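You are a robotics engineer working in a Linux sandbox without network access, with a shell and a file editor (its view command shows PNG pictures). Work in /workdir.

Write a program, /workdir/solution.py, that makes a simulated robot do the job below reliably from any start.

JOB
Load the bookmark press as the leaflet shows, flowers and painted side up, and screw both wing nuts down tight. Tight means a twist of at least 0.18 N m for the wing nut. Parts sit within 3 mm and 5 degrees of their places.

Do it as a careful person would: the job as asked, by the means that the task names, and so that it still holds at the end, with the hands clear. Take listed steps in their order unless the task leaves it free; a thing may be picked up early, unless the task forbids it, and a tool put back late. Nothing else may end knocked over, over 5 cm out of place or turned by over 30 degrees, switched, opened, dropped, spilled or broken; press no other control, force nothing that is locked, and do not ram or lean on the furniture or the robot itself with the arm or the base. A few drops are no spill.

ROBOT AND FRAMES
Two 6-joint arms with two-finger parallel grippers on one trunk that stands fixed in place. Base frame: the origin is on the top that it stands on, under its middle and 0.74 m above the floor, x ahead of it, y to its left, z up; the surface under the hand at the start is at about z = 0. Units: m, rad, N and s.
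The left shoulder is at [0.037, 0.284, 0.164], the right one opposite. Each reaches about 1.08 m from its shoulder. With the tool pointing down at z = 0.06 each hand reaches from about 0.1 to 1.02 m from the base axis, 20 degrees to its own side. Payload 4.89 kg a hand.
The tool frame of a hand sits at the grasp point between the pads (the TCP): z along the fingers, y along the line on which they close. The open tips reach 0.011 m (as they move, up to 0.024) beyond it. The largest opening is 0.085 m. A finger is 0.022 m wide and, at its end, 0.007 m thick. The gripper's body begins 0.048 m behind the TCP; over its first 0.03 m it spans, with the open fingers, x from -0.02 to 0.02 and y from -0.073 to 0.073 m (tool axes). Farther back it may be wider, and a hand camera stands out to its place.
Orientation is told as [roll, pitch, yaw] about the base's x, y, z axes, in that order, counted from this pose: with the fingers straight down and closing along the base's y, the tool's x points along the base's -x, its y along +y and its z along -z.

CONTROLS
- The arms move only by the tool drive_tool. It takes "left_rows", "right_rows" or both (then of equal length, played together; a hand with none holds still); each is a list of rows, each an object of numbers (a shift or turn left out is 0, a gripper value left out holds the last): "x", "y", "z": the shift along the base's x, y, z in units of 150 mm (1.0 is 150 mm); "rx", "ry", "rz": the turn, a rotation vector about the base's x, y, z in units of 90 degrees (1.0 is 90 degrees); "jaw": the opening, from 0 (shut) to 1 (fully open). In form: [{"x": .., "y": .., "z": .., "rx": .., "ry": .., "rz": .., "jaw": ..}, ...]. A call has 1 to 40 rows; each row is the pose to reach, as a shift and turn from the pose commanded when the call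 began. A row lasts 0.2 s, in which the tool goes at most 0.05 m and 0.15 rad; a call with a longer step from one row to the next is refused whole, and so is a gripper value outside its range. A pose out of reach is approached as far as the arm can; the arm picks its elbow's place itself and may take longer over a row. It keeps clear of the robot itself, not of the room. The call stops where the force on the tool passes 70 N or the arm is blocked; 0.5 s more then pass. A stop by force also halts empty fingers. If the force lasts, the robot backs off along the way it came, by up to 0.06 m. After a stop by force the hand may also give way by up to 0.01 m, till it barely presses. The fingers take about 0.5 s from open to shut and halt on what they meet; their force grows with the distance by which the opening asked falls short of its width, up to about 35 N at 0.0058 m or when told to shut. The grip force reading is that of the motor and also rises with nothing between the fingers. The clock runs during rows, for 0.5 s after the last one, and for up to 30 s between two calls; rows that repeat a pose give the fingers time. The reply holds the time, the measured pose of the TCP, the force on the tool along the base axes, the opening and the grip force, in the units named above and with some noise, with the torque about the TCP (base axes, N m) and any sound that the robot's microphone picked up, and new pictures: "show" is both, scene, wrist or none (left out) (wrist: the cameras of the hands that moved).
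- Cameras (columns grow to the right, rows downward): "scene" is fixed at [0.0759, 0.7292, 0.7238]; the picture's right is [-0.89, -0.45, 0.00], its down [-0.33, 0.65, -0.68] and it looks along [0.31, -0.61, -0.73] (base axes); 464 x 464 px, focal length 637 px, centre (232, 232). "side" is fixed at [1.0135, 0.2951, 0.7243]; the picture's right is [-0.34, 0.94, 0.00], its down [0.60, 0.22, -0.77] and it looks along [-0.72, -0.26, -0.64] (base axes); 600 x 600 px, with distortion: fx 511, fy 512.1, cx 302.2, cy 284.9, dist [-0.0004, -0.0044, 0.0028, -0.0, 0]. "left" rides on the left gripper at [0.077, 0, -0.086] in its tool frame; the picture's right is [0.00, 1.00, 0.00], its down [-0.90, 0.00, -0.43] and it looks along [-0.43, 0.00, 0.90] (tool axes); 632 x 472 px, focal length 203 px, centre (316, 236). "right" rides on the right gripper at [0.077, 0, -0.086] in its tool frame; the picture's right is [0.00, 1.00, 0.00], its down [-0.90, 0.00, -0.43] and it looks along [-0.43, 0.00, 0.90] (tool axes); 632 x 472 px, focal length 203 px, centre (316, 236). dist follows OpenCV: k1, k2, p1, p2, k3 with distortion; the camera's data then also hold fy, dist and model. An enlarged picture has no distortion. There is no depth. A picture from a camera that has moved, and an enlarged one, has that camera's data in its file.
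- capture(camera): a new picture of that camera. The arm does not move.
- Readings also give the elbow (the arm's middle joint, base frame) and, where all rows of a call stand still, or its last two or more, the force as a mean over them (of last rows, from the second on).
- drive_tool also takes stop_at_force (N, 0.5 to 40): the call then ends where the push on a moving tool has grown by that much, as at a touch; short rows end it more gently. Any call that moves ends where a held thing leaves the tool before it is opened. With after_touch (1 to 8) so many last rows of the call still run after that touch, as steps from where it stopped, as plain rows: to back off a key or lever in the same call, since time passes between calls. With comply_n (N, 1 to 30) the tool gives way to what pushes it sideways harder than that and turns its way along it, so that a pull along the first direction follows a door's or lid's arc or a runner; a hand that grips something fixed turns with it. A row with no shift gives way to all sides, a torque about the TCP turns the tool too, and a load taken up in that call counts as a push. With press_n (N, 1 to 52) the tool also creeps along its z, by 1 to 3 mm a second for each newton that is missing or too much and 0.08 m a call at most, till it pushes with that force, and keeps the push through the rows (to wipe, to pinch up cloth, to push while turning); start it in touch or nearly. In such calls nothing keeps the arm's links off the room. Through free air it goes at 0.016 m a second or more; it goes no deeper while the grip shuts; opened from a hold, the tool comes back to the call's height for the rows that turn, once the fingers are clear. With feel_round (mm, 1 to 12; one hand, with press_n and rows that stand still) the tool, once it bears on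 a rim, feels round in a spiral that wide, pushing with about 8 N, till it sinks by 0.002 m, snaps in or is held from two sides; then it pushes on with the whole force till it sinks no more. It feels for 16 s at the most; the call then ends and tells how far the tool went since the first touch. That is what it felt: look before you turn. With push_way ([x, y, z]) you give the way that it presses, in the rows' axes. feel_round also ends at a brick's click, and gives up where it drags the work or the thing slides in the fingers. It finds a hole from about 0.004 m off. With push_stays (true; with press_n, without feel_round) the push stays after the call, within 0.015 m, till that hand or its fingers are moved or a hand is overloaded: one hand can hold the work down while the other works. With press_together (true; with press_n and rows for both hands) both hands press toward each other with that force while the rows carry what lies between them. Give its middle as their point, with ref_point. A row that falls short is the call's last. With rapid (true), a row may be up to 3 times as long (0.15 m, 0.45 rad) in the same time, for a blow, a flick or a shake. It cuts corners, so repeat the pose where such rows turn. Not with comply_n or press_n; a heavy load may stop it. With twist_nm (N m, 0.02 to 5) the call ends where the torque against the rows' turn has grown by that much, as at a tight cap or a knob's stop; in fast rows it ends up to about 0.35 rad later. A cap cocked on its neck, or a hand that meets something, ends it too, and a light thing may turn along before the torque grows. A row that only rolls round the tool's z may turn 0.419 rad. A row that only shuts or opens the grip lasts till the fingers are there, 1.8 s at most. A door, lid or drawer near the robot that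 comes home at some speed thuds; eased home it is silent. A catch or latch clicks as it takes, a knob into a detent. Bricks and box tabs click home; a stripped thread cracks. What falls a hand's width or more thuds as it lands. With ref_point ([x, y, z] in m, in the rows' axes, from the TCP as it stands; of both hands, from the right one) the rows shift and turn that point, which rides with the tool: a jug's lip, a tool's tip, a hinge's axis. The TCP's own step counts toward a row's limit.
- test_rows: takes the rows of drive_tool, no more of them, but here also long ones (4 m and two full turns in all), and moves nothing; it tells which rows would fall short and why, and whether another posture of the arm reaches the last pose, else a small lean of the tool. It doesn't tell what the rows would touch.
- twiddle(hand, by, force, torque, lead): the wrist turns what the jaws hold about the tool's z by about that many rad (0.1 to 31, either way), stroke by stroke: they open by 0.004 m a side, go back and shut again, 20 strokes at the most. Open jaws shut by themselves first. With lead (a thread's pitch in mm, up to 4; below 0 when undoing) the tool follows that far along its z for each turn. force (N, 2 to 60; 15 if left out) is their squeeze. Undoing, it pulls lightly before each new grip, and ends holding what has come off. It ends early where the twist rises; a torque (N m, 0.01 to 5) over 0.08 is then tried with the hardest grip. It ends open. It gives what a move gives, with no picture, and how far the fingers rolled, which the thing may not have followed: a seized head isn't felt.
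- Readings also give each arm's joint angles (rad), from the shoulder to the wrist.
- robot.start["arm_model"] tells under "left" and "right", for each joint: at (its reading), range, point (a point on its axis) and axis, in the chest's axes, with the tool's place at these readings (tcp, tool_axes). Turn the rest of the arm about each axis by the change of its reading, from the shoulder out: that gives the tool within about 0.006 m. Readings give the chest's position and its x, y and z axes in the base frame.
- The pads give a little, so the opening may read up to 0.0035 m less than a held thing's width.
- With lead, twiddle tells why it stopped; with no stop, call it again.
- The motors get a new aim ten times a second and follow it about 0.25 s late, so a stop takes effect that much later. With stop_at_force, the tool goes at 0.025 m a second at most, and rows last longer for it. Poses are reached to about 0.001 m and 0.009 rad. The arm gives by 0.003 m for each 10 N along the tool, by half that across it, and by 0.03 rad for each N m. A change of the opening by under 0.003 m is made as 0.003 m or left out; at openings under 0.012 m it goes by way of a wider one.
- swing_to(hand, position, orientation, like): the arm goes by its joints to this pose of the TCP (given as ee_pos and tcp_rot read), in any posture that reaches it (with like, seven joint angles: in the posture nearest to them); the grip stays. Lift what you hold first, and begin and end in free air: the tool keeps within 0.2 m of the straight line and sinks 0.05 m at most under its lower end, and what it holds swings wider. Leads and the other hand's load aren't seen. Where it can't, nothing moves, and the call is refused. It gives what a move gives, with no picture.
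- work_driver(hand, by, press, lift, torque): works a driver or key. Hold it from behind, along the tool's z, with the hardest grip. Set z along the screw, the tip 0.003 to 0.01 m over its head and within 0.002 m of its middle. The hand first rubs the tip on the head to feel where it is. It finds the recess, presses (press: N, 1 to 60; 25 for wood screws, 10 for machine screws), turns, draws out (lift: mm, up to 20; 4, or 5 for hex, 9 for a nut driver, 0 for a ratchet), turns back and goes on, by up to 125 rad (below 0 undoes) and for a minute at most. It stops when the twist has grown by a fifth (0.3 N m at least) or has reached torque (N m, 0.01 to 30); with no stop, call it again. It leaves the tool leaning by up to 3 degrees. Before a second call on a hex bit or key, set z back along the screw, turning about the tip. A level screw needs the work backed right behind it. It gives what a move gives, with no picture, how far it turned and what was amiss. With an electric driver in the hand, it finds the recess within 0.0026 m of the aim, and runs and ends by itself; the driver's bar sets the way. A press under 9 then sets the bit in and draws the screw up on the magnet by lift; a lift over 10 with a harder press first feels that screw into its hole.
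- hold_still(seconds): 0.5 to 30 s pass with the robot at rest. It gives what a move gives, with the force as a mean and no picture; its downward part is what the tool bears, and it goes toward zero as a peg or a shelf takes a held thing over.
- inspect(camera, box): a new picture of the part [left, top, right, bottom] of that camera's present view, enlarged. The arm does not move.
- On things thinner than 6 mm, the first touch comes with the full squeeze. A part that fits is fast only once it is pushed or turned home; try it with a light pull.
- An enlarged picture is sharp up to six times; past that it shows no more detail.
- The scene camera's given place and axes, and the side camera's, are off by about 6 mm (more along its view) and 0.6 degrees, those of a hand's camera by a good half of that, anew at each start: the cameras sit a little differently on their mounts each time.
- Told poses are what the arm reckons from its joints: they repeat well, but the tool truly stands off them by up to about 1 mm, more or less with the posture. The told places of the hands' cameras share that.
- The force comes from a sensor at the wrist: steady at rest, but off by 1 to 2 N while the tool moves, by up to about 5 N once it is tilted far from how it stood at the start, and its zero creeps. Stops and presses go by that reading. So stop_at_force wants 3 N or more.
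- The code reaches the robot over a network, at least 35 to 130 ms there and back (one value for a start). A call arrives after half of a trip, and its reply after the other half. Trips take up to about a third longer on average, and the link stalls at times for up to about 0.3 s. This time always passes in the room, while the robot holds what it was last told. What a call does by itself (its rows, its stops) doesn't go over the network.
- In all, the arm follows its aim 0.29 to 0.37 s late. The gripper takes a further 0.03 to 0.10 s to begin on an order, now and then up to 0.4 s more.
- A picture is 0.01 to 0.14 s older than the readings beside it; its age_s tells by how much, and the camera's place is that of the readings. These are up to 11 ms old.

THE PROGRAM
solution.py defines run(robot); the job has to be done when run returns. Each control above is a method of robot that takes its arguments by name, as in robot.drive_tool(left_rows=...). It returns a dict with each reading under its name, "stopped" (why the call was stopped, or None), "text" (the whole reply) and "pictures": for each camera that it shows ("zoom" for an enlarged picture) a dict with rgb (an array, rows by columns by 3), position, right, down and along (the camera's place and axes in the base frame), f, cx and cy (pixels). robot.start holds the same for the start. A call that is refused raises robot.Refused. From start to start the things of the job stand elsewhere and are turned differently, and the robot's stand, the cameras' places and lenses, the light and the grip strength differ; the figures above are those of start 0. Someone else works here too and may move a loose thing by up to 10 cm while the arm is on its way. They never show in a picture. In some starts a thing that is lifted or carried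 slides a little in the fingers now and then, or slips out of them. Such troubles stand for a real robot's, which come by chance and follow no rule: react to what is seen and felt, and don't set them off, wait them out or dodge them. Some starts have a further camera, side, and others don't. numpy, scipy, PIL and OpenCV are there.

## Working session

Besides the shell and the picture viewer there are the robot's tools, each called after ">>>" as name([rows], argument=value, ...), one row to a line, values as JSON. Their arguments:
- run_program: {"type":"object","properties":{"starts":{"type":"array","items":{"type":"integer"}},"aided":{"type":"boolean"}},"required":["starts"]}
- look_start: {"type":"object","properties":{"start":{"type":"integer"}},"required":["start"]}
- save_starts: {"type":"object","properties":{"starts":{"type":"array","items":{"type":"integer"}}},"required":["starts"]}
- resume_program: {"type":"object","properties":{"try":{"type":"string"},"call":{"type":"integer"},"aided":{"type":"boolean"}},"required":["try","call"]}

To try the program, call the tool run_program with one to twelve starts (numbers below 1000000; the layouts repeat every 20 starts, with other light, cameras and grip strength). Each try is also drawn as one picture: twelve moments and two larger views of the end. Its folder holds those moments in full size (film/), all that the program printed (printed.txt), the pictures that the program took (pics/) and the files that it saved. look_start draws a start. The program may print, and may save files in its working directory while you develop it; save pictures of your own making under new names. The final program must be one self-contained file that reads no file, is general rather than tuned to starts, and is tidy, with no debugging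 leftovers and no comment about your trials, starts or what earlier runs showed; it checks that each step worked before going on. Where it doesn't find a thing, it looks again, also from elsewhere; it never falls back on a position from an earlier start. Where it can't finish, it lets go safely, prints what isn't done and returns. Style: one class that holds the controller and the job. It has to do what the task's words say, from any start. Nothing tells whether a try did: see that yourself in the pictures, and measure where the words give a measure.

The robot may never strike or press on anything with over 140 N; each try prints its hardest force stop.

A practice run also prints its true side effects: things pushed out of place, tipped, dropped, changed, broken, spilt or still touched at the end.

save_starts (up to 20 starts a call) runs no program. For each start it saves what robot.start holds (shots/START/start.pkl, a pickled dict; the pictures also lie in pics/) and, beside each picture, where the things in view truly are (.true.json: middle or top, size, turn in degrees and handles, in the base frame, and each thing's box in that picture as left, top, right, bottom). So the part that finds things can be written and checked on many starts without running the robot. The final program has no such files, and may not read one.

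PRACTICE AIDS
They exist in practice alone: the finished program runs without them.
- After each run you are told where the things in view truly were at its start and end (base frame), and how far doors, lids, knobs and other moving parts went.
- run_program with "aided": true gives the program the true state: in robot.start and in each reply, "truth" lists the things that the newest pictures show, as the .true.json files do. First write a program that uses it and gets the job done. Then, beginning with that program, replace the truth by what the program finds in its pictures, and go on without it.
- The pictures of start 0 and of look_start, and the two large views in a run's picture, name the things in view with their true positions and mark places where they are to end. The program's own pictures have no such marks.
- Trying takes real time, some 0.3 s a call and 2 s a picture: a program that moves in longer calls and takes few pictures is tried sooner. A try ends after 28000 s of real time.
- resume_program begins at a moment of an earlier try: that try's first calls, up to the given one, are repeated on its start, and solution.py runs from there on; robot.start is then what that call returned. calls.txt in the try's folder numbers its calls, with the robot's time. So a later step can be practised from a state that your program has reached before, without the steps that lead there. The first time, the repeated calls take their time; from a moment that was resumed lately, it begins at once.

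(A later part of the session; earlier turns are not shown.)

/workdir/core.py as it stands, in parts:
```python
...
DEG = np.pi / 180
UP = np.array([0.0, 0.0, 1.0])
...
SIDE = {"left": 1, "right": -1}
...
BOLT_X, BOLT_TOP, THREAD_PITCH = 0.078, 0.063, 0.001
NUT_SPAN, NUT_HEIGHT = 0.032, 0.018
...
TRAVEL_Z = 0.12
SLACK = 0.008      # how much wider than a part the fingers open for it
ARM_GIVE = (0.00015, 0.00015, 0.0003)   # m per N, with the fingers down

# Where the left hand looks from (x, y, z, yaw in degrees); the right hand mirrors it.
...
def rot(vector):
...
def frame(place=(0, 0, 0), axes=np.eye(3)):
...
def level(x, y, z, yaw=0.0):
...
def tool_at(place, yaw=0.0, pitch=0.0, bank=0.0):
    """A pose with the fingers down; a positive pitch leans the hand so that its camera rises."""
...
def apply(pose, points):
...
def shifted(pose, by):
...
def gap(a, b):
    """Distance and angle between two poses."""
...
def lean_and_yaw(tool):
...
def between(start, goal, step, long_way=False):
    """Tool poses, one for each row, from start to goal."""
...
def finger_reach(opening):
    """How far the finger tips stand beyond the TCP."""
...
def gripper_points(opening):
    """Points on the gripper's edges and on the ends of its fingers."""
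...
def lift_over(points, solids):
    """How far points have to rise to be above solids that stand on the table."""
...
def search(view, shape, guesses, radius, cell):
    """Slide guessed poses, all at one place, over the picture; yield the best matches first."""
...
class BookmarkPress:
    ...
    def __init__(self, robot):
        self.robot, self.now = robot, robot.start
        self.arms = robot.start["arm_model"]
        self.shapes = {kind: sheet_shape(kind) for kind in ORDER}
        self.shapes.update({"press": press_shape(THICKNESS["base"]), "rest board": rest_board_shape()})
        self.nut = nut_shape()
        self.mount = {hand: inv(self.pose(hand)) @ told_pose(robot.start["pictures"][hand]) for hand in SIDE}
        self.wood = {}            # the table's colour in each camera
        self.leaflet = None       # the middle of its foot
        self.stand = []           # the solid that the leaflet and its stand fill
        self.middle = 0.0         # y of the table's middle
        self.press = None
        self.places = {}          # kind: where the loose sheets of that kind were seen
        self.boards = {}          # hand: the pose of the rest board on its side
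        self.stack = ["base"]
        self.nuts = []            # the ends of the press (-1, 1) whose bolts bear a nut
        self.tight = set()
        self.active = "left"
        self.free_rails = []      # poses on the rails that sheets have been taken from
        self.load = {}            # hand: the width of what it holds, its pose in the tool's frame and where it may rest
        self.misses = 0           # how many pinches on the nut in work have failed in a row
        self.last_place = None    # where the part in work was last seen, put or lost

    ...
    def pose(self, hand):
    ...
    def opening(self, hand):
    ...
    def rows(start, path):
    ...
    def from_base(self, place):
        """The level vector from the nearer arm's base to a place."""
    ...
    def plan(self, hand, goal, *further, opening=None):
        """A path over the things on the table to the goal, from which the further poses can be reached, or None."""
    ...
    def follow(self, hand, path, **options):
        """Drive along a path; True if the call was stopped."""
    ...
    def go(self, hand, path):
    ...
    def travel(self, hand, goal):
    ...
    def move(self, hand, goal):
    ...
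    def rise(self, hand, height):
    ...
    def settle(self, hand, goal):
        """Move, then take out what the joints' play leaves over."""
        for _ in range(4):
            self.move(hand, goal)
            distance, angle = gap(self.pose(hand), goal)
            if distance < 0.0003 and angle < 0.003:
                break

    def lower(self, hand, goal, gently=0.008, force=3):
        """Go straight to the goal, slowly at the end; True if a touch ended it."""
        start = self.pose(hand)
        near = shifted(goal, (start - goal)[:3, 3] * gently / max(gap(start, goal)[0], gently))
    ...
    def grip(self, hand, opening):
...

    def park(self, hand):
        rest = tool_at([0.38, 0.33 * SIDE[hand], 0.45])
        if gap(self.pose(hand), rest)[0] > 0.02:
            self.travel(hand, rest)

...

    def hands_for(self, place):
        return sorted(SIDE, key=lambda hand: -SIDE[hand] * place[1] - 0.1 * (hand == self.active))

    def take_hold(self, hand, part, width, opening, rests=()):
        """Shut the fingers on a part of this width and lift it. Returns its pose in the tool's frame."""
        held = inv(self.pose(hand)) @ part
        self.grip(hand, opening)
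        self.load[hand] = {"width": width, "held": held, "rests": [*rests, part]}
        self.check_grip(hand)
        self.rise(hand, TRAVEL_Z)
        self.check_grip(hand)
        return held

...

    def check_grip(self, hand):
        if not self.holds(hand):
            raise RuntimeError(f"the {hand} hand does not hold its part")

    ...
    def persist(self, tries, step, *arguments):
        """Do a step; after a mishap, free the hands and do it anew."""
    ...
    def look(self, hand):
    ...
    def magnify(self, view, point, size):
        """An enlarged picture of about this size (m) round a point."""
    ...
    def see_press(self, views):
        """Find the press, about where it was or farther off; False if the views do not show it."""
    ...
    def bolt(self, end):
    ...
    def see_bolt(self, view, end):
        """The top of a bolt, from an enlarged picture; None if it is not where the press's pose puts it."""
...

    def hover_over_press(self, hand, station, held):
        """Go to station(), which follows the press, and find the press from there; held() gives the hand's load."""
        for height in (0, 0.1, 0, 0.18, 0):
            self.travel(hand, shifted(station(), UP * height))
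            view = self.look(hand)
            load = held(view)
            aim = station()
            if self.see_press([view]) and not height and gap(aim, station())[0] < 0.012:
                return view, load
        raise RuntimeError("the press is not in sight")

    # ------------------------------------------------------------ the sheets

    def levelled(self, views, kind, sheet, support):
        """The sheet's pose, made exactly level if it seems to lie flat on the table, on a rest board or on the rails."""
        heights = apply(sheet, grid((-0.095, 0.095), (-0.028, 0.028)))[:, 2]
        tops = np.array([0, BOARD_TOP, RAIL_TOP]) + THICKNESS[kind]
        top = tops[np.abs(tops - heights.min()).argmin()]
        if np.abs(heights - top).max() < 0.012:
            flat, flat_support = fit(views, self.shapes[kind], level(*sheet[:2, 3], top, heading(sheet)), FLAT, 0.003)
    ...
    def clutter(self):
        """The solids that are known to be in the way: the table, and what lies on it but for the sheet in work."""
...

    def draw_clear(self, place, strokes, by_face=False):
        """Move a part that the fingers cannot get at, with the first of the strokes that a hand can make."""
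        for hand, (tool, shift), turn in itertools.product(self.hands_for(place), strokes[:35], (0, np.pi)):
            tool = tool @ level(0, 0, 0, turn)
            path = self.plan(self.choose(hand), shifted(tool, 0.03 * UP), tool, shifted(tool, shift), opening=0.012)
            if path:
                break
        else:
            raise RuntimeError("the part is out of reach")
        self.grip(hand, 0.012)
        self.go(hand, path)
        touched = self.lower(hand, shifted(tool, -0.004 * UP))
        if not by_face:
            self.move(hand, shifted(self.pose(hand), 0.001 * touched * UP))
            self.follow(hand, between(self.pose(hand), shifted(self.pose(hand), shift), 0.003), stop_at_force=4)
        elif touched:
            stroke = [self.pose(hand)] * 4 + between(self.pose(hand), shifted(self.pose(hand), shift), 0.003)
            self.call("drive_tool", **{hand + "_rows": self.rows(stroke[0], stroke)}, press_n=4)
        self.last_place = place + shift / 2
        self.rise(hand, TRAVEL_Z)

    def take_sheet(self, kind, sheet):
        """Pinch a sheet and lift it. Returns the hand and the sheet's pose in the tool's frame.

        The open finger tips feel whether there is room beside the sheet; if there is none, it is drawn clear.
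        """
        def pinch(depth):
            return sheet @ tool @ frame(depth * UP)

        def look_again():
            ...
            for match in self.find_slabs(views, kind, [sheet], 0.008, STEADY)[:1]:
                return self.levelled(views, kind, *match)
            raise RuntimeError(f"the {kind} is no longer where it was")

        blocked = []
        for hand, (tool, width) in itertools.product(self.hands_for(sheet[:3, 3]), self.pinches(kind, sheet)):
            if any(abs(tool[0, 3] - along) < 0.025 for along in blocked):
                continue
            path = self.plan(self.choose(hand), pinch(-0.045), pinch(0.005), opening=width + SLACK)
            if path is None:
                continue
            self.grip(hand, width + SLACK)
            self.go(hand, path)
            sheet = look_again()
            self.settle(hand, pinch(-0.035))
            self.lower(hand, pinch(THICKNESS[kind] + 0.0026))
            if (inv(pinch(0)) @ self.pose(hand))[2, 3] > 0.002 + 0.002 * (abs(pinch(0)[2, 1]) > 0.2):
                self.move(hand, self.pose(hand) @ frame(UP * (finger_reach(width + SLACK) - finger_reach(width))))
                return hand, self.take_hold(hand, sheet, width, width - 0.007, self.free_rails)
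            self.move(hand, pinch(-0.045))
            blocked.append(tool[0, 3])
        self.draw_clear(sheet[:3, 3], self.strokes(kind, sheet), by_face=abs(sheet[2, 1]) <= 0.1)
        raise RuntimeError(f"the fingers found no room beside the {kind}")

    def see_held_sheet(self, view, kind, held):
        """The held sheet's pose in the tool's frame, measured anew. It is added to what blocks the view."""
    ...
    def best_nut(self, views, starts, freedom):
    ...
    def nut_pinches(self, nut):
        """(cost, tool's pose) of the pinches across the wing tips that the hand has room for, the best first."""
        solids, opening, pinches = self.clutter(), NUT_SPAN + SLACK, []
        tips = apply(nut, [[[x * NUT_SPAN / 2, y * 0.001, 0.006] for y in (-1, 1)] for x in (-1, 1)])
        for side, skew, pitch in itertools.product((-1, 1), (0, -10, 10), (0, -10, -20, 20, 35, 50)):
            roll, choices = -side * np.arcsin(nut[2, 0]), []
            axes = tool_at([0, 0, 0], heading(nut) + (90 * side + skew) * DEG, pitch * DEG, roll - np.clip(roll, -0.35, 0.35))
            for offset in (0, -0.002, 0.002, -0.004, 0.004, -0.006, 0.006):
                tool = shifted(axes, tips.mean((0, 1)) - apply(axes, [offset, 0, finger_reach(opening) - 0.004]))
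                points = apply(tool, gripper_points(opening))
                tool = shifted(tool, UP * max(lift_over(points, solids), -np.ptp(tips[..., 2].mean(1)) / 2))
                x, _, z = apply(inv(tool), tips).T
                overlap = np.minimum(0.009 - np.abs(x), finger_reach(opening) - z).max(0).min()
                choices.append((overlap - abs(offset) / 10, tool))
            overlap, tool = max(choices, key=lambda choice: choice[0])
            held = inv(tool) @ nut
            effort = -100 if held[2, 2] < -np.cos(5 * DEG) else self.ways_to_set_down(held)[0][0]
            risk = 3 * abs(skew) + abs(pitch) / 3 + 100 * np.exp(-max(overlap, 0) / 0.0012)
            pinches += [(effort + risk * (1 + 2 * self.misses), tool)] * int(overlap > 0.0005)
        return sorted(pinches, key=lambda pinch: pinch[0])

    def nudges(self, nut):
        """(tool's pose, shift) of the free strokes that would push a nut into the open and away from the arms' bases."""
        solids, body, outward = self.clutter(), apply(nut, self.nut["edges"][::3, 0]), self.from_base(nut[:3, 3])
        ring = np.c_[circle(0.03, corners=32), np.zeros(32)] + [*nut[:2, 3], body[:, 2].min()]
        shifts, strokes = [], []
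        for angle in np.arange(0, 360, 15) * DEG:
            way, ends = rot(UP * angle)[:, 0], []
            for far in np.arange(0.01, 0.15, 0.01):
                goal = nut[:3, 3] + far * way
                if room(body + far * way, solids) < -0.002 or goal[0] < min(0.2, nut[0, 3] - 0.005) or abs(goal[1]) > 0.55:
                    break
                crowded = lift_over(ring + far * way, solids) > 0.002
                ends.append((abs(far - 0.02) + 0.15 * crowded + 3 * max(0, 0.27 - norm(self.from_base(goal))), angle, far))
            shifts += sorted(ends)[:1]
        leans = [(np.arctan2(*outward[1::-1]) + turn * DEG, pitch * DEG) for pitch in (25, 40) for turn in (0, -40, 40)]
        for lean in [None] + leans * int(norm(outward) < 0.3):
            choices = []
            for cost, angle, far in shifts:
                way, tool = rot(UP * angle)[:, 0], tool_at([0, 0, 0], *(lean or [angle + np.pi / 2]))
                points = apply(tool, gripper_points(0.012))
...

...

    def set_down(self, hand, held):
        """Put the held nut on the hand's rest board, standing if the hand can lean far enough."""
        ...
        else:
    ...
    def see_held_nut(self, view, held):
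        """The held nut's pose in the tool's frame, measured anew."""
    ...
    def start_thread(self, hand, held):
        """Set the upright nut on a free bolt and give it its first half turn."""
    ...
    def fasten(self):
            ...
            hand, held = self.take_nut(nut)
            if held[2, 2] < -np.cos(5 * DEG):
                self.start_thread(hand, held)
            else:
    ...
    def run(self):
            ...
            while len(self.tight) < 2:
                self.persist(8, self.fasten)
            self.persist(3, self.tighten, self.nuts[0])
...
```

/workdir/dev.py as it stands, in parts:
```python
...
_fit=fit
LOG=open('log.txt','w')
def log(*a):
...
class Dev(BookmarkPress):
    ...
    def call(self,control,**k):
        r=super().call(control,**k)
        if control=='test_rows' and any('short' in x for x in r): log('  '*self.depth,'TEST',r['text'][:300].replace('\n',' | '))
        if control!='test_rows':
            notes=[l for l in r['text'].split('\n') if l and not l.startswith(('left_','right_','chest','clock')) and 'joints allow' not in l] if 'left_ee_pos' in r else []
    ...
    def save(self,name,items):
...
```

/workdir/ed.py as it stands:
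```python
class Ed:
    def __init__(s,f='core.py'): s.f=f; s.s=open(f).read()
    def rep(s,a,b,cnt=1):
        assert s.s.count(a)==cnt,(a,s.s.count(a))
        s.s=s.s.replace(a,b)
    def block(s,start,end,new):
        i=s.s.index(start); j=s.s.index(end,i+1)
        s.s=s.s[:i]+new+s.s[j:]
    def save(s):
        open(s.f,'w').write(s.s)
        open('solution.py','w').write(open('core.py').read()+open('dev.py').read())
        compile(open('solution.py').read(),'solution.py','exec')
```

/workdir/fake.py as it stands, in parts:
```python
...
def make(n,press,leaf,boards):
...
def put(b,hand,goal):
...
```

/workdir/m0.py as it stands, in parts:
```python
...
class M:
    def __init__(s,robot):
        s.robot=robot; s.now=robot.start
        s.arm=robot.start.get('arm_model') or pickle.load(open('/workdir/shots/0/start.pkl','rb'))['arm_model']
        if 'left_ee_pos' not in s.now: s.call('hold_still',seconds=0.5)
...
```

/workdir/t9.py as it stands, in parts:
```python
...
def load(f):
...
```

```bash
cd /workdir && cat > /tmp/e1.py <<'E'
from ed import Ed
e=Ed()
e.block('    def park(self, hand):','    def hands_for(','''    def park(self, hand, tucked=False):
        """Raise the hand out of the way; tucked in, the arm also leaves room for the other hand round its base."""
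        side = SIDE[hand]
        rests = [tool_at([0.13, 0.15 * side, 0.64], -70 * DEG * side)] + [tool_at([0.38, 0.33 * side, 0.45])] * (not tucked)
        if all(gap(self.pose(hand), rest)[0] > 0.02 for rest in rests):
            self.travel(hand, rests[-1])

    def choose(self, hand, place=(0, 0)):
        """Give this hand the table, for work at this place."""
        self.park("right" if hand == "left" else "left", place[0] < 0.3 and place[1] * SIDE[hand] < -0.1)
        self.active = hand
        return hand

''')
e.block('    def take_hold(','    def check_grip(','''    def take_hold(self, hand, part, widths, rests=()):
        """Shut the fingers on a part whose width is in this range, and lift it. Returns its pose in the tool's frame."""
        held = inv(self.pose(hand)) @ part
        self.grip(hand, widths[0] - 0.003)
        self.load[hand] = {"widths": widths, "held": held, "rests": [*rests, part]}
        self.check_grip(hand)
        self.rise(hand, TRAVEL_Z)
        self.check_grip(hand)
        return held

    def holds(self, hand):
        return hand in self.load and self.load[hand]["widths"][0] < self.opening(hand) < self.load[hand]["widths"][1]

''')
e.rep("self.take_hold(hand, sheet, width, width - 0.007, self.free_rails)","self.take_hold(hand, sheet, (width - 0.004, width + 0.004), self.free_rails)")
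e.rep("hand: the width of what it holds,","hand: the widths of what it holds,")
e.block('    def draw_clear(','    def take_sheet(','''    def draw_clear(self, kind, sheet):
        """Move a sheet that the fingers cannot get at, with the first of the strokes that a hand can make."""
        place, strokes = sheet[:3, 3], self.strokes(kind, sheet)[:35]
        for hand, (tool, shift), turn in itertools.product(self.hands_for(place), strokes, (0, np.pi)):
            tool = tool @ level(0, 0, 0, turn)
            path = self.plan(self.choose(hand, place), shifted(tool, 0.03 * UP), tool, shifted(tool, shift), opening=0.012)
            if path:
                break
        else:
            raise RuntimeError(f"the {kind} is out of reach")
        self.grip(hand, 0.012)
        self.go(hand, path)
        touched = self.lower(hand, shifted(tool, -0.004 * UP))
        if abs(sheet[2, 1]) > 0.1:
            self.move(hand, shifted(self.pose(hand), 0.001 * touched * UP))
            self.follow(hand, between(self.pose(hand), shifted(self.pose(hand), shift), 0.003), stop_at_force=4)
        elif touched:
            stroke = [self.pose(hand)] * 4 + between(self.pose(hand), shifted(self.pose(hand), shift), 0.003)
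            self.call("drive_tool", **{hand + "_rows": self.rows(stroke[0], stroke)}, press_n=4)
        self.last_place = place + shift / 2
        self.rise(hand, TRAVEL_Z)

''')
e.rep("self.draw_clear(sheet[:3, 3], self.strokes(kind, sheet), by_face=abs(sheet[2, 1]) <= 0.1)","self.draw_clear(kind, sheet)")
e.rep("path = self.plan(self.choose(hand), pinch(-0.045),","path = self.plan(self.choose(hand, sheet[:3, 3]), pinch(-0.045),")
e.block('    def nudges(','    def set_down(','''    def nut_grabs(self, nut):
        """(cost, tool's pose) of grips on any part of a nut, also leaning away from the arm's base, the best first."""
        solids, body, outward = self.clutter(), apply(nut, self.nut["edges"][:, 0]), self.from_base(nut[:3, 3])
        chance, grabs = np.random.default_rng(self.misses), []
        for yaw, lean in itertools.product(range(0, 360, 15), (0, 16, 32)):
            axes = frame(axes=rot(np.cross(UP, outward) / norm(outward) * lean * DEG)) @ tool_at([0, 0, 0], yaw * DEG)
            choices = []
            for offset in np.linspace(-0.009, 0.009, 7):
                tool = shifted(axes, nut[:3, 3] - apply(axes, [offset, 0, finger_reach(NUT_OPENING) - 0.007]))
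                tool = shifted(tool, UP * max(lift_over(apply(tool, gripper_points(NUT_OPENING)), solids), -0.004))
                x, y, z = apply(inv(tool), body).T
                share = np.mean((np.abs(x) < 0.01) & (z < finger_reach(NUT_OPENING) - 0.001))
                choices.append((share * (np.abs(y).max() < NUT_OPENING / 2 - 0.0015), tool))
            share, tool = max(choices, key=lambda choice: choice[0])
            grabs += [(lean / 2 - 100 * share + 5 * self.misses * chance.random(), tool)] * int(share > 0.3)
        return sorted(grabs, key=lambda grab: grab[0])

    def take_nut(self, nut):
        """Grip a nut, by its wing tips if that can be done, and lift it. Returns the hand and the nut's pose in it."""
        pinches, place = self.nut_pinches(nut) if self.misses % 4 < 2 else [], nut[:3, 3]
        good = [pinch for pinch in pinches if pinch[0] < pinches[0][0] + 60]
        groups = good, pinches[len(good):], self.nut_grabs(nut)
        for hand, (_, pinch) in itertools.chain(*(itertools.product(self.hands_for(place), group) for group in groups)):
            path = self.plan(self.choose(hand, place), shifted(pinch, 0.04 * UP), pinch, opening=NUT_OPENING)
            if path:
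                break
        else:
            raise RuntimeError("the wing nut is out of reach")
        self.grip(hand, NUT_OPENING)
        self.go(hand, path)
        zoom = self.magnify(self.look(hand), place, 0.05)
        starts = [nut, *itertools.islice(search(zoom, self.nut, [nut], 0.005, 0.0005), 2)]
        seen, support = self.best_nut([zoom], starts, (0.0007,) * 3 + (0.03,) * 3)
        self.misses += 1
        if support < 0.36:
            raise RuntimeError("the wing nut is no longer where it was")
        pinch = shifted(pinch, (seen - nut)[:3, 3])
        self.settle(hand, shifted(pinch, 0.016 * UP))
        self.lower(hand, shifted(pinch, -0.002 * UP))
        if self.pose(hand)[2, 3] > pinch[2, 3] + 0.0035:
            raise RuntimeError("the fingers met something beside the wing nut")
        held = self.take_hold(hand, seen, (0.009, NUT_SPAN + 0.004))
        self.misses = 0
        with contextlib.suppress(RuntimeError):
            held = self.see_held_nut(self.look(hand), held)
        return hand, held

    def ready_for_bolt(self, hand, held):
        """Whether the hand has the nut upright and by its wing tips."""
        return held[2, 2] < -np.cos(5 * DEG) and self.opening(hand) > NUT_SPAN - 0.004

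''')
e.rep("SLACK = 0.008      # how much wider than a part the fingers open for it\n","SLACK = 0.008      # how much wider than a part the fingers open for it\nNUT_OPENING = NUT_SPAN + SLACK\n")
e.rep("solids, opening, pinches = self.clutter(), NUT_SPAN + SLACK, []","solids, reach, pinches = self.clutter(), finger_reach(NUT_OPENING), []")
e.rep("[offset, 0, finger_reach(opening) - 0.004]))\n                points = apply(tool, gripper_points(opening))","[offset, 0, reach - 0.004]))\n                points = apply(tool, gripper_points(NUT_OPENING))")
e.rep("np.minimum(0.009 - np.abs(x), finger_reach(opening) - z)","np.minimum(0.009 - np.abs(x), reach - z)")
e.rep('''            if held[2, 2] < -np.cos(5 * DEG):
                self.start_thread(hand, held)''','''            if self.ready_for_bolt(hand, held):
                self.start_thread(hand, held)''')
# the bolts
e.block('    def hover_over_press(','    # ------------------------------------------------------------ the sheets','''    def sight_bolts(self, hand, station, ends, see_load, heights):
        """Go to station(), which follows the press, and find the tops of these bolts from there.

        Where they do not show, the press is looked for anew, from these heights above the station in turn.
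        Returns the tops and what see_load(view) makes of the held part.
        """
        for height in heights:
            self.travel(hand, shifted(station(), UP * height))
            view = self.look(hand)
            held = see_load(view)
            tops = [None if height else self.see_bolt(view, end) for end in ends]
            if all(top is not None for top in tops):
                return tops, held
            self.see_press([view])
        raise RuntimeError("the bolts are not in sight")

''')
e.rep('''        for _ in range(4):
            view, held = self.hover_over_press(hand, crosswise, lambda view: self.see_held_sheet(view, kind, held))
            rear, front = self.see_bolt(view, -1), self.see_bolt(view, 1)
            if rear is None or front is None or abs(norm(front - rear) - 2 * BOLT_X) > 0.003:
                continue
''','''        for attempt in range(4):
            heights = (0.1,) * (attempt > 1) + (0, 0, 0.1, 0, 0.18, 0)
            (rear, front), held = self.sight_bolts(hand, crosswise, (-1, 1),
                                                   lambda view: self.see_held_sheet(view, kind, held), heights)
            if abs(norm(front - rear) - 2 * BOLT_X) > 0.003:
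                continue
''')
e.rep('''        for _ in range(4):
            view, held = self.hover_over_press(hand, lambda: tool_at([*self.bolt(end)[:2], TRAVEL_Z + 0.01], yaw),
                                               lambda view: self.see_held_nut(view, held))
            if held[2, 2] > -np.cos(5 * DEG):
                return self.set_down(hand, held)
            top = self.see_bolt(view, end)
            if top is None:
                continue
''','''        for attempt in range(4):
            heights = (0.1,) * (attempt > 0) + (0, 0.1, 0, 0.18, 0)
            (top,), held = self.sight_bolts(hand, lambda: tool_at([*self.bolt(end)[:2], TRAVEL_Z + 0.01], yaw), [end],
                                            lambda view: self.see_held_nut(view, held), heights)
            if not self.ready_for_bolt(hand, held):
                return self.set_down(hand, held)
''')
e.rep("self.persist(8, self.fasten)","self.persist(12, self.fasten)")
e.save()
e=Ed('dev.py')
e.rep("if control=='test_rows' and any('short' in x for x in r): log('  '*self.depth,'TEST',r['text'][:300].replace('\\n',' | '))","if control=='test_rows' and any('short' in x for x in r): print('TEST',self.now['clock'],r['text'][:300].replace('\\n',' | '),file=TESTS,flush=True)")
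e.rep("LOG=open('log.txt','w')","LOG=open('log.txt','w'); TESTS=open('tests.txt','w')")
e.save()
E
python3 /tmp/e1.py && cat > /tmp/t.py <<'E'
import sys,time; sys.path.insert(0,'/workdir')
from fake import *
def N(x,y,z,h,t,r=0): return frame(np.array([x,y,z])/1000,rot(UP*h*DEG)@rot([t*DEG,0,0])@rot([0,0,r*DEG]))
C=((16,(0.294,0.111,-37),(0.467,0.098),((0.278,0.385,-4),(0.272,-0.189,14)),N(167.3,343.4,15.8,-74.6,90,18)),
   (16,(0.294,0.111,-37),(0.467,0.098),((0.278,0.385,-4),(0.272,-0.189,14)),N(167.3,343.4,15.8,-36,90,18)),
   (18,(0.317,0,-55),(0.465,-0.04),((0.268,0.262,5),(0.305,-0.285,0)),N(120,190,6.8,160,90,-18)),
   (9,(0.27,-0.07,-2),(0.457,-0.05),((0.294,0.238,2),(0.305,-0.335,0)),N(166,297,18,132,180)),
   (9,(0.27,-0.07,-2),(0.457,-0.05),((0.294,0.238,2),(0.305,-0.335,0)),N(386,-472,6.8,-90,90)))
for n,pr,lf,bo,nut in C:
    b=make(n,pr,lf,bo); put(b,'right',tool_at([.35,-.33,.17],55*DEG)); put(b,'left',tool_at([.35,.33,.17],-55*DEG))
    t=time.time(); P=b.nut_grabs(nut); print(n,len(P),round(time.time()-t,2),[(round(c),round(lean_and_yaw(p)[1]/DEG),round(norm(lean_and_yaw(p)[0])/DEG),round(p[2,3]*1000)) for c,p in P[:30:2]])
E
python3 /tmp/t.py
```

```text
16 54 0.31 [(-91, 15, 0, 31), (-85, 0, 0, 31), (-84, 30, 0, 31), (-82, 165, 0, 31), (-81, 45, 0, 31), (-80, 150, 0, 31), (-80, 60, 0, 31), (-79, 135, 0, 31), (-77, 75, 0, 31), (-75, 120, 0, 31), (-74, 90, 0, 31), (-73, 105, 0, 31), (-53, 150, 16, 35), (-49, 135, 16, 35), (-44, 165, 16, 36)]
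16 52 0.32 [(-89, 60, 0, 31), (-87, 45, 0, 31), (-82, 75, 0, 31), (-82, 30, 0, 31), (-81, 15, 0, 31), (-80, 90, 0, 31), (-79, 0, 0, 31), (-78, 105, 0, 31), (-78, 165, 0, 31), (-77, 120, 0, 31), (-74, 135, 0, 31), (-73, 150, 0, 31), (-44, 150, 16, 35), (-40, 165, 16, 36), (-39, 135, 16, 35)]
18 16 0.3 [(-77, 0, 0, 22), (-73, 15, 0, 22), (-48, 165, 0, 22), (-31, 150, 16, 30), (-26, 0, 16, 30), (-25, 165, 16, 30), (-24, 135, 16, 31), (-23, 15, 16, 30)]
9 58 0.31 [(-92, 15, 0, 31), (-92, 45, 0, 31), (-92, 75, 0, 31), (-92, -150, 0, 31), (-92, -120, 0, 31), (-87, 0, 0, 31), (-84, 90, 0, 31), (-82, 165, 0, 31), (-80, 105, 0, 31), (-78, 150, 0, 31), (-78, 120, 0, 31), (-78, -60, 0, 31), (-67, 120, 16, 35), (-66, 90, 16, 38), (-66, 135, 16, 34)]
9 10 0.31 [(-70, 90, 0, 22), (-70, 105, 0, 22), (-65, 75, 0, 22), (-24, 75, 16, 30), (-23, 90, 16, 30)]
```

```bash
cd /workdir && python3 - <<'E'
from ed import Ed
e=Ed()
e.rep("int(share > 0.3)","int(share > 0.2)")
e.save()
E
python3 /tmp/t.py | cut -c1-60; python3 - <<'E'
import sys; sys.path.insert(0,'/workdir')
from fake import *
def N(x,y,z,h,t,r=0): return frame(np.array([x,y,z])/1000,rot(UP*h*DEG)@rot([t*DEG,0,0])@rot([0,0,r*DEG]))
import os; os.chdir('/workdir')
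b=make(16,(0.294,0.111,-37),(0.467,0.098),((0.278,0.385,-4),(0.272,-0.189,14)))
P=b.nut_grabs(N(167.3,343.4,15.8,-36,90,18))
print([(round(c),round(lean_and_yaw(p)[1]/DEG),round(norm(lean_and_yaw(p)[0])/DEG),round(p[2,3]*1000)) for c,p in P[24:]])
E
```

```text
16 56 0.31 [(-91, 15, 0, 31), (-85, 0, 0, 31), (-84, 30, 0, 
16 56 0.31 [(-89, 60, 0, 31), (-87, 45, 0, 31), (-82, 75, 0,
18 38 0.3 [(-77, 0, 0, 22), (-73, 15, 0, 22), (-48, 165, 0, 
9 60 0.32 [(-92, 15, 0, 31), (-92, 45, 0, 31), (-92, 75, 0, 
9 18 0.34 [(-70, 90, 0, 22), (-70, 105, 0, 22), (-65, 75, 0,
[(-44, 150, 16, 35), (-44, -30, 16, 35), (-40, 165, 16, 36), (-40, -15, 16, 36), (-39, 135, 16, 35), (-39, -45, 16, 35), (-35, 0, 16, 38), (-35, 180, 16, 38), (-34, 45, 16, 39), (-34, -135, 16, 39), (-33, 60, 16, 39), (-33, -120, 16, 39), (-32, 120, 16, 37), (-32, -60, 16, 37), (-32, 15, 16, 39), (-32, -165, 16, 39), (-30, 30, 16, 39), (-30, -150, 16, 39), (-30, 105, 16, 38), (-30, -75, 16, 38), (-26, 90, 16, 39), (-26, -90, 16, 39), (-26, 75, 16, 39), (-26, -105, 16, 39), (-26, 150, 32, 36), (-26, -30, 32, 36), (-21, 135, 32, 37), (-21, -45, 32, 37), (-9, 165, 32, 39), (-9, -15, 32, 39), (-7, 120, 32, 40), (-7, -60, 32, 40)]
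```

>>> run_program(starts=[3,8,14,16,18,15], aided=true)

```text
start 3: the program ran to its end; ended at 993 s after 728 calls; force stops 1, the hardest at 70 N; side effects: none; picture: runs/037_start3/film.png
truly, at the start (base frame, m): bookmark press base middle [0.352, 0.046, 0.031], turned 134.0 degrees; corrugated card middle [0.337, 0.251, 0.021], turned 0.0 degrees; pansy blotter middle [0.379, -0.305, 0.022], turned 15.0 degrees; corrugated card middle [0.357, -0.224, 0.021], turned 15.0 degrees; daisy blotter middle [0.336, 0.419, 0.022], turned 0.0 degrees; corrugated card middle [0.336, 0.335, 0.021], turned 0.0 degrees; painted press board middle [0.335, -0.143, 0.025], turned 15.0 degrees; wing nut middle [0.171, 0.272, 0.016], turned -18.0 degrees; wing nut middle [0.162, -0.167, 0.016], turned -58.0 degrees; bookmark press leaflet middle [0.61, 0.073, 0.133], turned -89.0 degrees; blotter rest board middle [0.325, -0.233, 0.01], turned -75.0 degrees; brush washer plug middle [0.824, 0.2, 0.06], turned 90.0 degrees; card rest board middle [0.303, 0.335, 0.01], turned -90.0 degrees
truly, at the end (base frame, m): bookmark press base middle [0.353, 0.047, 0.031], turned 133.0 degrees; corrugated card middle [0.353, 0.047, 0.031], turned -47.0 degrees; pansy blotter middle [0.352, 0.048, 0.026], turned -47.0 degrees; corrugated card middle [0.352, 0.047, 0.022], turned -47.0 degrees; daisy blotter middle [0.353, 0.047, 0.035], turned -48.0 degrees; corrugated card middle [0.353, 0.046, 0.04], turned -48.0 degrees; painted press board middle [0.353, 0.046, 0.048], turned -48.0 degrees; wing nut middle [0.406, -0.011, 0.063], turned -54.0 degrees; wing nut middle [0.3, 0.104, 0.063], turned -55.0 degrees
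The press is loaded and both wing nuts are tight.

start 8: the program ran to its end; ended at 1216 s after 902 calls; force stops 0; side effects: none; picture: runs/037_start8/film.png
truly, at the start (base frame, m): bookmark press base middle [0.261, -0.128, 0.031], turned -155.0 degrees; corrugated card middle [0.332, 0.104, 0.021], turned 6.0 degrees; pansy blotter middle [0.317, -0.481, 0.022], turned -6.0 degrees; corrugated card middle [0.325, -0.397, 0.021], turned -6.0 degrees; daisy blotter middle [0.316, 0.271, 0.022], turned 6.0 degrees; corrugated card middle [0.324, 0.187, 0.021], turned 6.0 degrees; painted press board middle [0.333, -0.313, 0.025], turned -6.0 degrees; wing nut middle [0.361, 0.004, 0.007], turned -10.0 degrees; wing nut middle [0.196, -0.42, 0.016], turned -82.0 degrees; bookmark press leaflet middle [0.568, -0.1, 0.133], turned -91.0 degrees; brush washer plug middle [0.774, 0.05, 0.06], turned 90.0 degrees; card rest board middle [0.291, 0.184, 0.01], turned -84.0 degrees; bud vase middle [0.8, -0.15, 0.067], turned 0.0 degrees; brush washer cord middle [0.813, 0.045, 0.009]; lid rest board middle [0.505, 0.0, -0.164], turned -90.0 degrees
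truly, at the end (base frame, m): bookmark press base middle [0.261, -0.132, 0.031], turned -160.0 degrees; corrugated card middle [0.261, -0.131, 0.031], turned 19.0 degrees; pansy blotter middle [0.261, -0.131, 0.026], turned 19.0 degrees; corrugated card middle [0.261, -0.132, 0.022], turned 19.0 degrees; daisy blotter middle [0.261, -0.133, 0.035], turned 20.0 degrees; corrugated card middle [0.261, -0.132, 0.04], turned 20.0 degrees; painted press board middle [0.261, -0.133, 0.048], turned 20.0 degrees; wing nut middle [0.335, -0.106, 0.063], turned -56.0 degrees; wing nut middle [0.188, -0.158, 0.063], turned 120.0 degrees
truly, parts that move: pencil sharpener shavings tray slides from 0 (shut) to 55 (open) mm: 0 at the start, 0 to 0 on the way, 0 at the end; pencil sharpener crank turns from 0 (shut) to 360 (open) degrees: -0 at the start, -0 to -0 on the way, -0 at the end
The press is loaded and both wing nuts are tight.
494 take_nut: the wing nut is no longer where it was; 584 take_nut: the left hand does not hold its part; 902 take_nut: the wing nut is no longer where it was

start 14: the program ran to its end; ended at 1311 s after 935 calls; force stops 1, the hardest at 70 N; side effects: none; picture: runs/037_start14/film.png
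truly, at the start (base frame, m): bookmark press base middle [0.275, -0.003, 0.031], turned 23.0 degrees; corrugated card middle [0.323, 0.201, 0.021], turned -4.0 degrees; pansy blotter middle [0.329, -0.387, 0.022], turned 5.0 degrees; corrugated card middle [0.321, -0.304, 0.021], turned 5.0 degrees; daisy blotter middle [0.335, 0.369, 0.022], turned -4.0 degrees; corrugated card middle [0.329, 0.285, 0.021], turned -4.0 degrees; painted press board middle [0.314, -0.22, 0.025], turned 5.0 degrees; wing nut middle [0.195, 0.397, 0.016], turned 29.0 degrees; wing nut middle [0.119, -0.14, 0.007], turned 66.0 degrees; bookmark press leaflet middle [0.565, -0.002, 0.133], turned -92.0 degrees; brush washer plug middle [0.774, 0.15, 0.06], turned 90.0 degrees; brush washer cord middle [0.813, 0.145, 0.009]; bud vase middle [0.8, -0.05, 0.067], turned 0.0 degrees; card rest board middle [0.296, 0.287, 0.01], turned -94.0 degrees; brush washer bowl middle [0.91, 0.152, 0.083], turned 90.0 degrees; brush washer scrub mat middle [0.91, 0.15, 0.057], turned to -0.0 degrees (shut 0.0, open 360.0)
truly, at the end (base frame, m): bookmark press base middle [0.275, -0.003, 0.031], turned 21.0 degrees; corrugated card middle [0.275, -0.004, 0.04], turned 21.0 degrees; pansy blotter middle [0.275, -0.004, 0.026], turned 21.0 degrees; corrugated card middle [0.275, -0.003, 0.022], turned 21.0 degrees; daisy blotter middle [0.275, -0.003, 0.035], turned 21.0 degrees; corrugated card middle [0.275, -0.004, 0.031], turned 21.0 degrees; painted press board middle [0.275, -0.004, 0.048], turned 21.0 degrees; wing nut middle [0.202, -0.031, 0.063], turned -55.0 degrees; wing nut middle [0.348, 0.024, 0.063], turned -56.0 degrees
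truly, parts that move: brush washer scrub mat turns from 0 (shut) to 360 (open) degrees: -0 at the start, -0 to -0 on the way, -0 at the end; pencil sharpener crank turns from 0 (shut) to 360 (open) degrees: -0 at the start, -0 to -0 on the way, -0 at the end; pencil sharpener shavings tray slides from 0 (shut) to 55 (open) mm: 0 at the start, 0 to 0 on the way, 0 at the end
The press is loaded and both wing nuts are tight.
83 draw_clear: the card is out of reach; 107 draw_clear: the card is out of reach; 474 take_sheet: stopped in row 4 (right hand): the held thin; 602 set_down: stopped in row 19 (right hand): the held thing; 980 set_down: stopped in row 9 (right hand): the held thing

start 16: the program ran to its end; ended at 941 s after 802 calls; force stops 0; side effects: none; picture: runs/037_start16/film.png
truly, at the start (base frame, m): bookmark press base middle [0.294, 0.111, 0.031], turned 143.0 degrees; corrugated card middle [0.305, 0.299, 0.021], turned -4.0 degrees; pansy blotter middle [0.324, -0.263, 0.022], turned 14.0 degrees; corrugated card middle [0.305, -0.181, 0.021], turned 14.0 degrees; daisy blotter middle [0.318, 0.467, 0.022], turned -4.0 degrees; corrugated card middle [0.311, 0.383, 0.021], turned -4.0 degrees; painted press board middle [0.285, -0.1, 0.025], turned 14.0 degrees; wing nut middle [0.168, 0.342, 0.016], turned -74.0 degrees; wing nut middle [0.111, -0.112, 0.016], turned -52.0 degrees; brush washer plug middle [0.774, 0.25, 0.06], turned 90.0 degrees; bookmark press leaflet middle [0.567, 0.098, 0.133], turned -91.0 degrees; paint palette middle [0.85, 0.48, 0.006], turned 12.0 degrees; pencil sharpener crank middle [0.887, -0.16, 0.119], turned to -0.0 degrees (shut 0.0, open 360.0); blotter rest board middle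 [0.272, -0.189, 0.01], turned -76.0 degrees; pencil sharpener shavings tray middle [0.826, -0.16, 0.021], slid to 0.0 (shut 0.0, open 0.055); brush washer bowl middle [0.91, 0.252, 0.083], turned 90.0 degrees
truly, at the end (base frame, m): bookmark press base middle [0.295, 0.112, 0.031], turned 143.0 degrees; corrugated card middle [0.295, 0.111, 0.031], turned -37.0 degrees; pansy blotter middle [0.296, 0.111, 0.026], turned -37.0 degrees; corrugated card middle [0.296, 0.111, 0.022], turned -37.0 degrees; daisy blotter middle [0.296, 0.111, 0.035], turned -38.0 degrees; corrugated card middle [0.296, 0.111, 0.04], turned -38.0 degrees; painted press board middle [0.296, 0.111, 0.048], turned -37.0 degrees; wing nut middle [0.357, 0.064, 0.063], turned -46.0 degrees; wing nut middle [0.109, -0.11, 0.015], turned -52.0 degrees
truly, parts that move: pencil sharpener crank turns from 0 (shut) to 360 (open) degrees: -0 at the start, -0 to -0 on the way, -0 at the end; pencil sharpener shavings tray slides from 0 (shut) to 55 (open) mm: 0 at the start, 0 to 0 on the way, 0 at the end
Stopped: the right hand has no clear way.
Not done: screw a wing nut tight.
596 see_nut_on_bolt: the wing nut is not seen on its bolt; 800 take_nut: the right hand has no clear way; 812 take_nut: the right hand has no clear way; 824 take_nut: the right hand has no clear way; 836 take_nut: the right hand has no clear way; 848 take_nut: the right hand has no clear way; 860 take_nut: the right hand has no clear way; 872 take_nut: the right hand has no clear way; 884 take_nut

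start 18: the program ran to its end; ended at 1009 s after 759 calls; force stops 0; side effects: none; picture: runs/037_start18/film.png
truly, at the start (base frame, m): bookmark press base middle [0.317, 0.001, 0.031], turned 125.0 degrees; corrugated card middle [0.309, 0.182, 0.021], turned 5.0 degrees; pansy blotter middle [0.338, -0.369, 0.022], turned 0.0 degrees; corrugated card middle [0.338, -0.285, 0.021], turned 0.0 degrees; daisy blotter middle [0.293, 0.349, 0.022], turned 5.0 degrees; corrugated card middle [0.301, 0.265, 0.021], turned 5.0 degrees; painted press board middle [0.338, -0.201, 0.025], turned 0.0 degrees; wing nut middle [0.12, 0.19, 0.007], turned 161.0 degrees; wing nut middle [0.115, -0.17, 0.007], turned 121.0 degrees; bookmark press leaflet middle [0.565, -0.04, 0.133], turned -91.0 degrees; brush washer plug middle [0.774, 0.15, 0.06], turned 90.0 degrees; blotter rest board middle [0.305, -0.285, 0.01], turned -90.0 degrees; brush washer cord middle [0.813, 0.145, 0.009]; bud vase middle [0.8, -0.05, 0.067], turned 0.0 degrees; brush washer bowl middle [0.91, 0.152, 0.083], turned 90.0 degrees; card rest board middle [0.268, 0.262, 0.01], turned -85.0 degrees
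truly, at the end (base frame, m): bookmark press base middle [0.317, 0.001, 0.031], turned 123.0 degrees; corrugated card middle [0.317, 0.001, 0.04], turned -57.0 degrees; pansy blotter middle [0.316, 0.001, 0.026], turned -57.0 degrees; corrugated card middle [0.317, 0.002, 0.022], turned -57.0 degrees; daisy blotter middle [0.317, 0.001, 0.035], turned -57.0 degrees; corrugated card middle [0.317, 0.001, 0.031], turned -57.0 degrees; painted press board middle [0.316, 0.0, 0.048], turned -57.0 degrees; wing nut middle [0.359, -0.064, 0.063], turned -57.0 degrees; wing nut middle [0.274, 0.066, 0.063], turned -55.0 degrees
The press is loaded and both wing nuts are tight.
427 take_nut: the left hand does not hold its part

start 15: the program ran to its end; ended at 1460 s after 1100 calls; force stops 0; side effects: none; picture: runs/037_start15/film.png
truly, at the start (base frame, m): bookmark press base middle [0.273, 0.019, 0.031], turned 37.0 degrees; corrugated card middle [0.371, 0.247, 0.021], turned 2.0 degrees; pansy blotter middle [0.368, -0.319, 0.022], turned 4.0 degrees; corrugated card middle [0.362, -0.235, 0.021], turned 4.0 degrees; daisy blotter middle [0.365, 0.415, 0.022], turned 2.0 degrees; corrugated card middle [0.368, 0.331, 0.021], turned 2.0 degrees; painted press board middle [0.357, -0.152, 0.025], turned 4.0 degrees; wing nut middle [0.423, 0.473, 0.007], turned -22.0 degrees; wing nut middle [0.213, -0.34, 0.016], turned -10.0 degrees; bookmark press leaflet middle [0.597, 0.019, 0.133], turned -91.0 degrees; brush washer plug middle [0.824, 0.2, 0.06], turned 90.0 degrees; card rest board middle [0.335, 0.33, 0.01], turned -88.0 degrees; pencil sharpener crank middle [0.937, -0.21, 0.119], turned to -0.0 degrees (shut 0.0,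 open 360.0); blotter rest board middle [0.329, -0.238, 0.01], turned -86.0 degrees
truly, at the end (base frame, m): bookmark press base middle [0.272, 0.021, 0.031], turned 36.0 degrees; corrugated card middle [0.273, 0.021, 0.04], turned 36.0 degrees; pansy blotter middle [0.273, 0.02, 0.026], turned 36.0 degrees; corrugated card middle [0.272, 0.021, 0.022], turned 36.0 degrees; daisy blotter middle [0.273, 0.02, 0.035], turned 36.0 degrees; corrugated card middle [0.272, 0.021, 0.031], turned 36.0 degrees; painted press board middle [0.273, 0.02, 0.048], turned 36.0 degrees; wing nut middle [0.335, 0.066, 0.063], turned -54.0 degrees; wing nut middle [0.339, 0.407, 0.015], turned 113.0 degrees; card rest board middle [0.342, 0.329, 0.01], turned -90.0 degrees
truly, parts that move: pencil sharpener crank turns from 0 (shut) to 360 (open) degrees: -0 at the start, -0 to -0 on the way, -0 at the end
Stopped: the fingers met something beside the wing nut.
Not done: screw a wing nut tight.
325 slip_on: stopped in row 9 (left hand): the held thing le; 483 take_nut: the wing nut is no longer where it was; 575 set_down: stopped in row 15 (left hand): the held thing ; 747 start_thread: stopped in row 10 (left hand): the held th; 1157 set_down: stopped in row 19 (left hand): the held thing; 1183 take_nut: the fingers met something beside the wing nut; 1208 take_nut: the fingers met somet
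```

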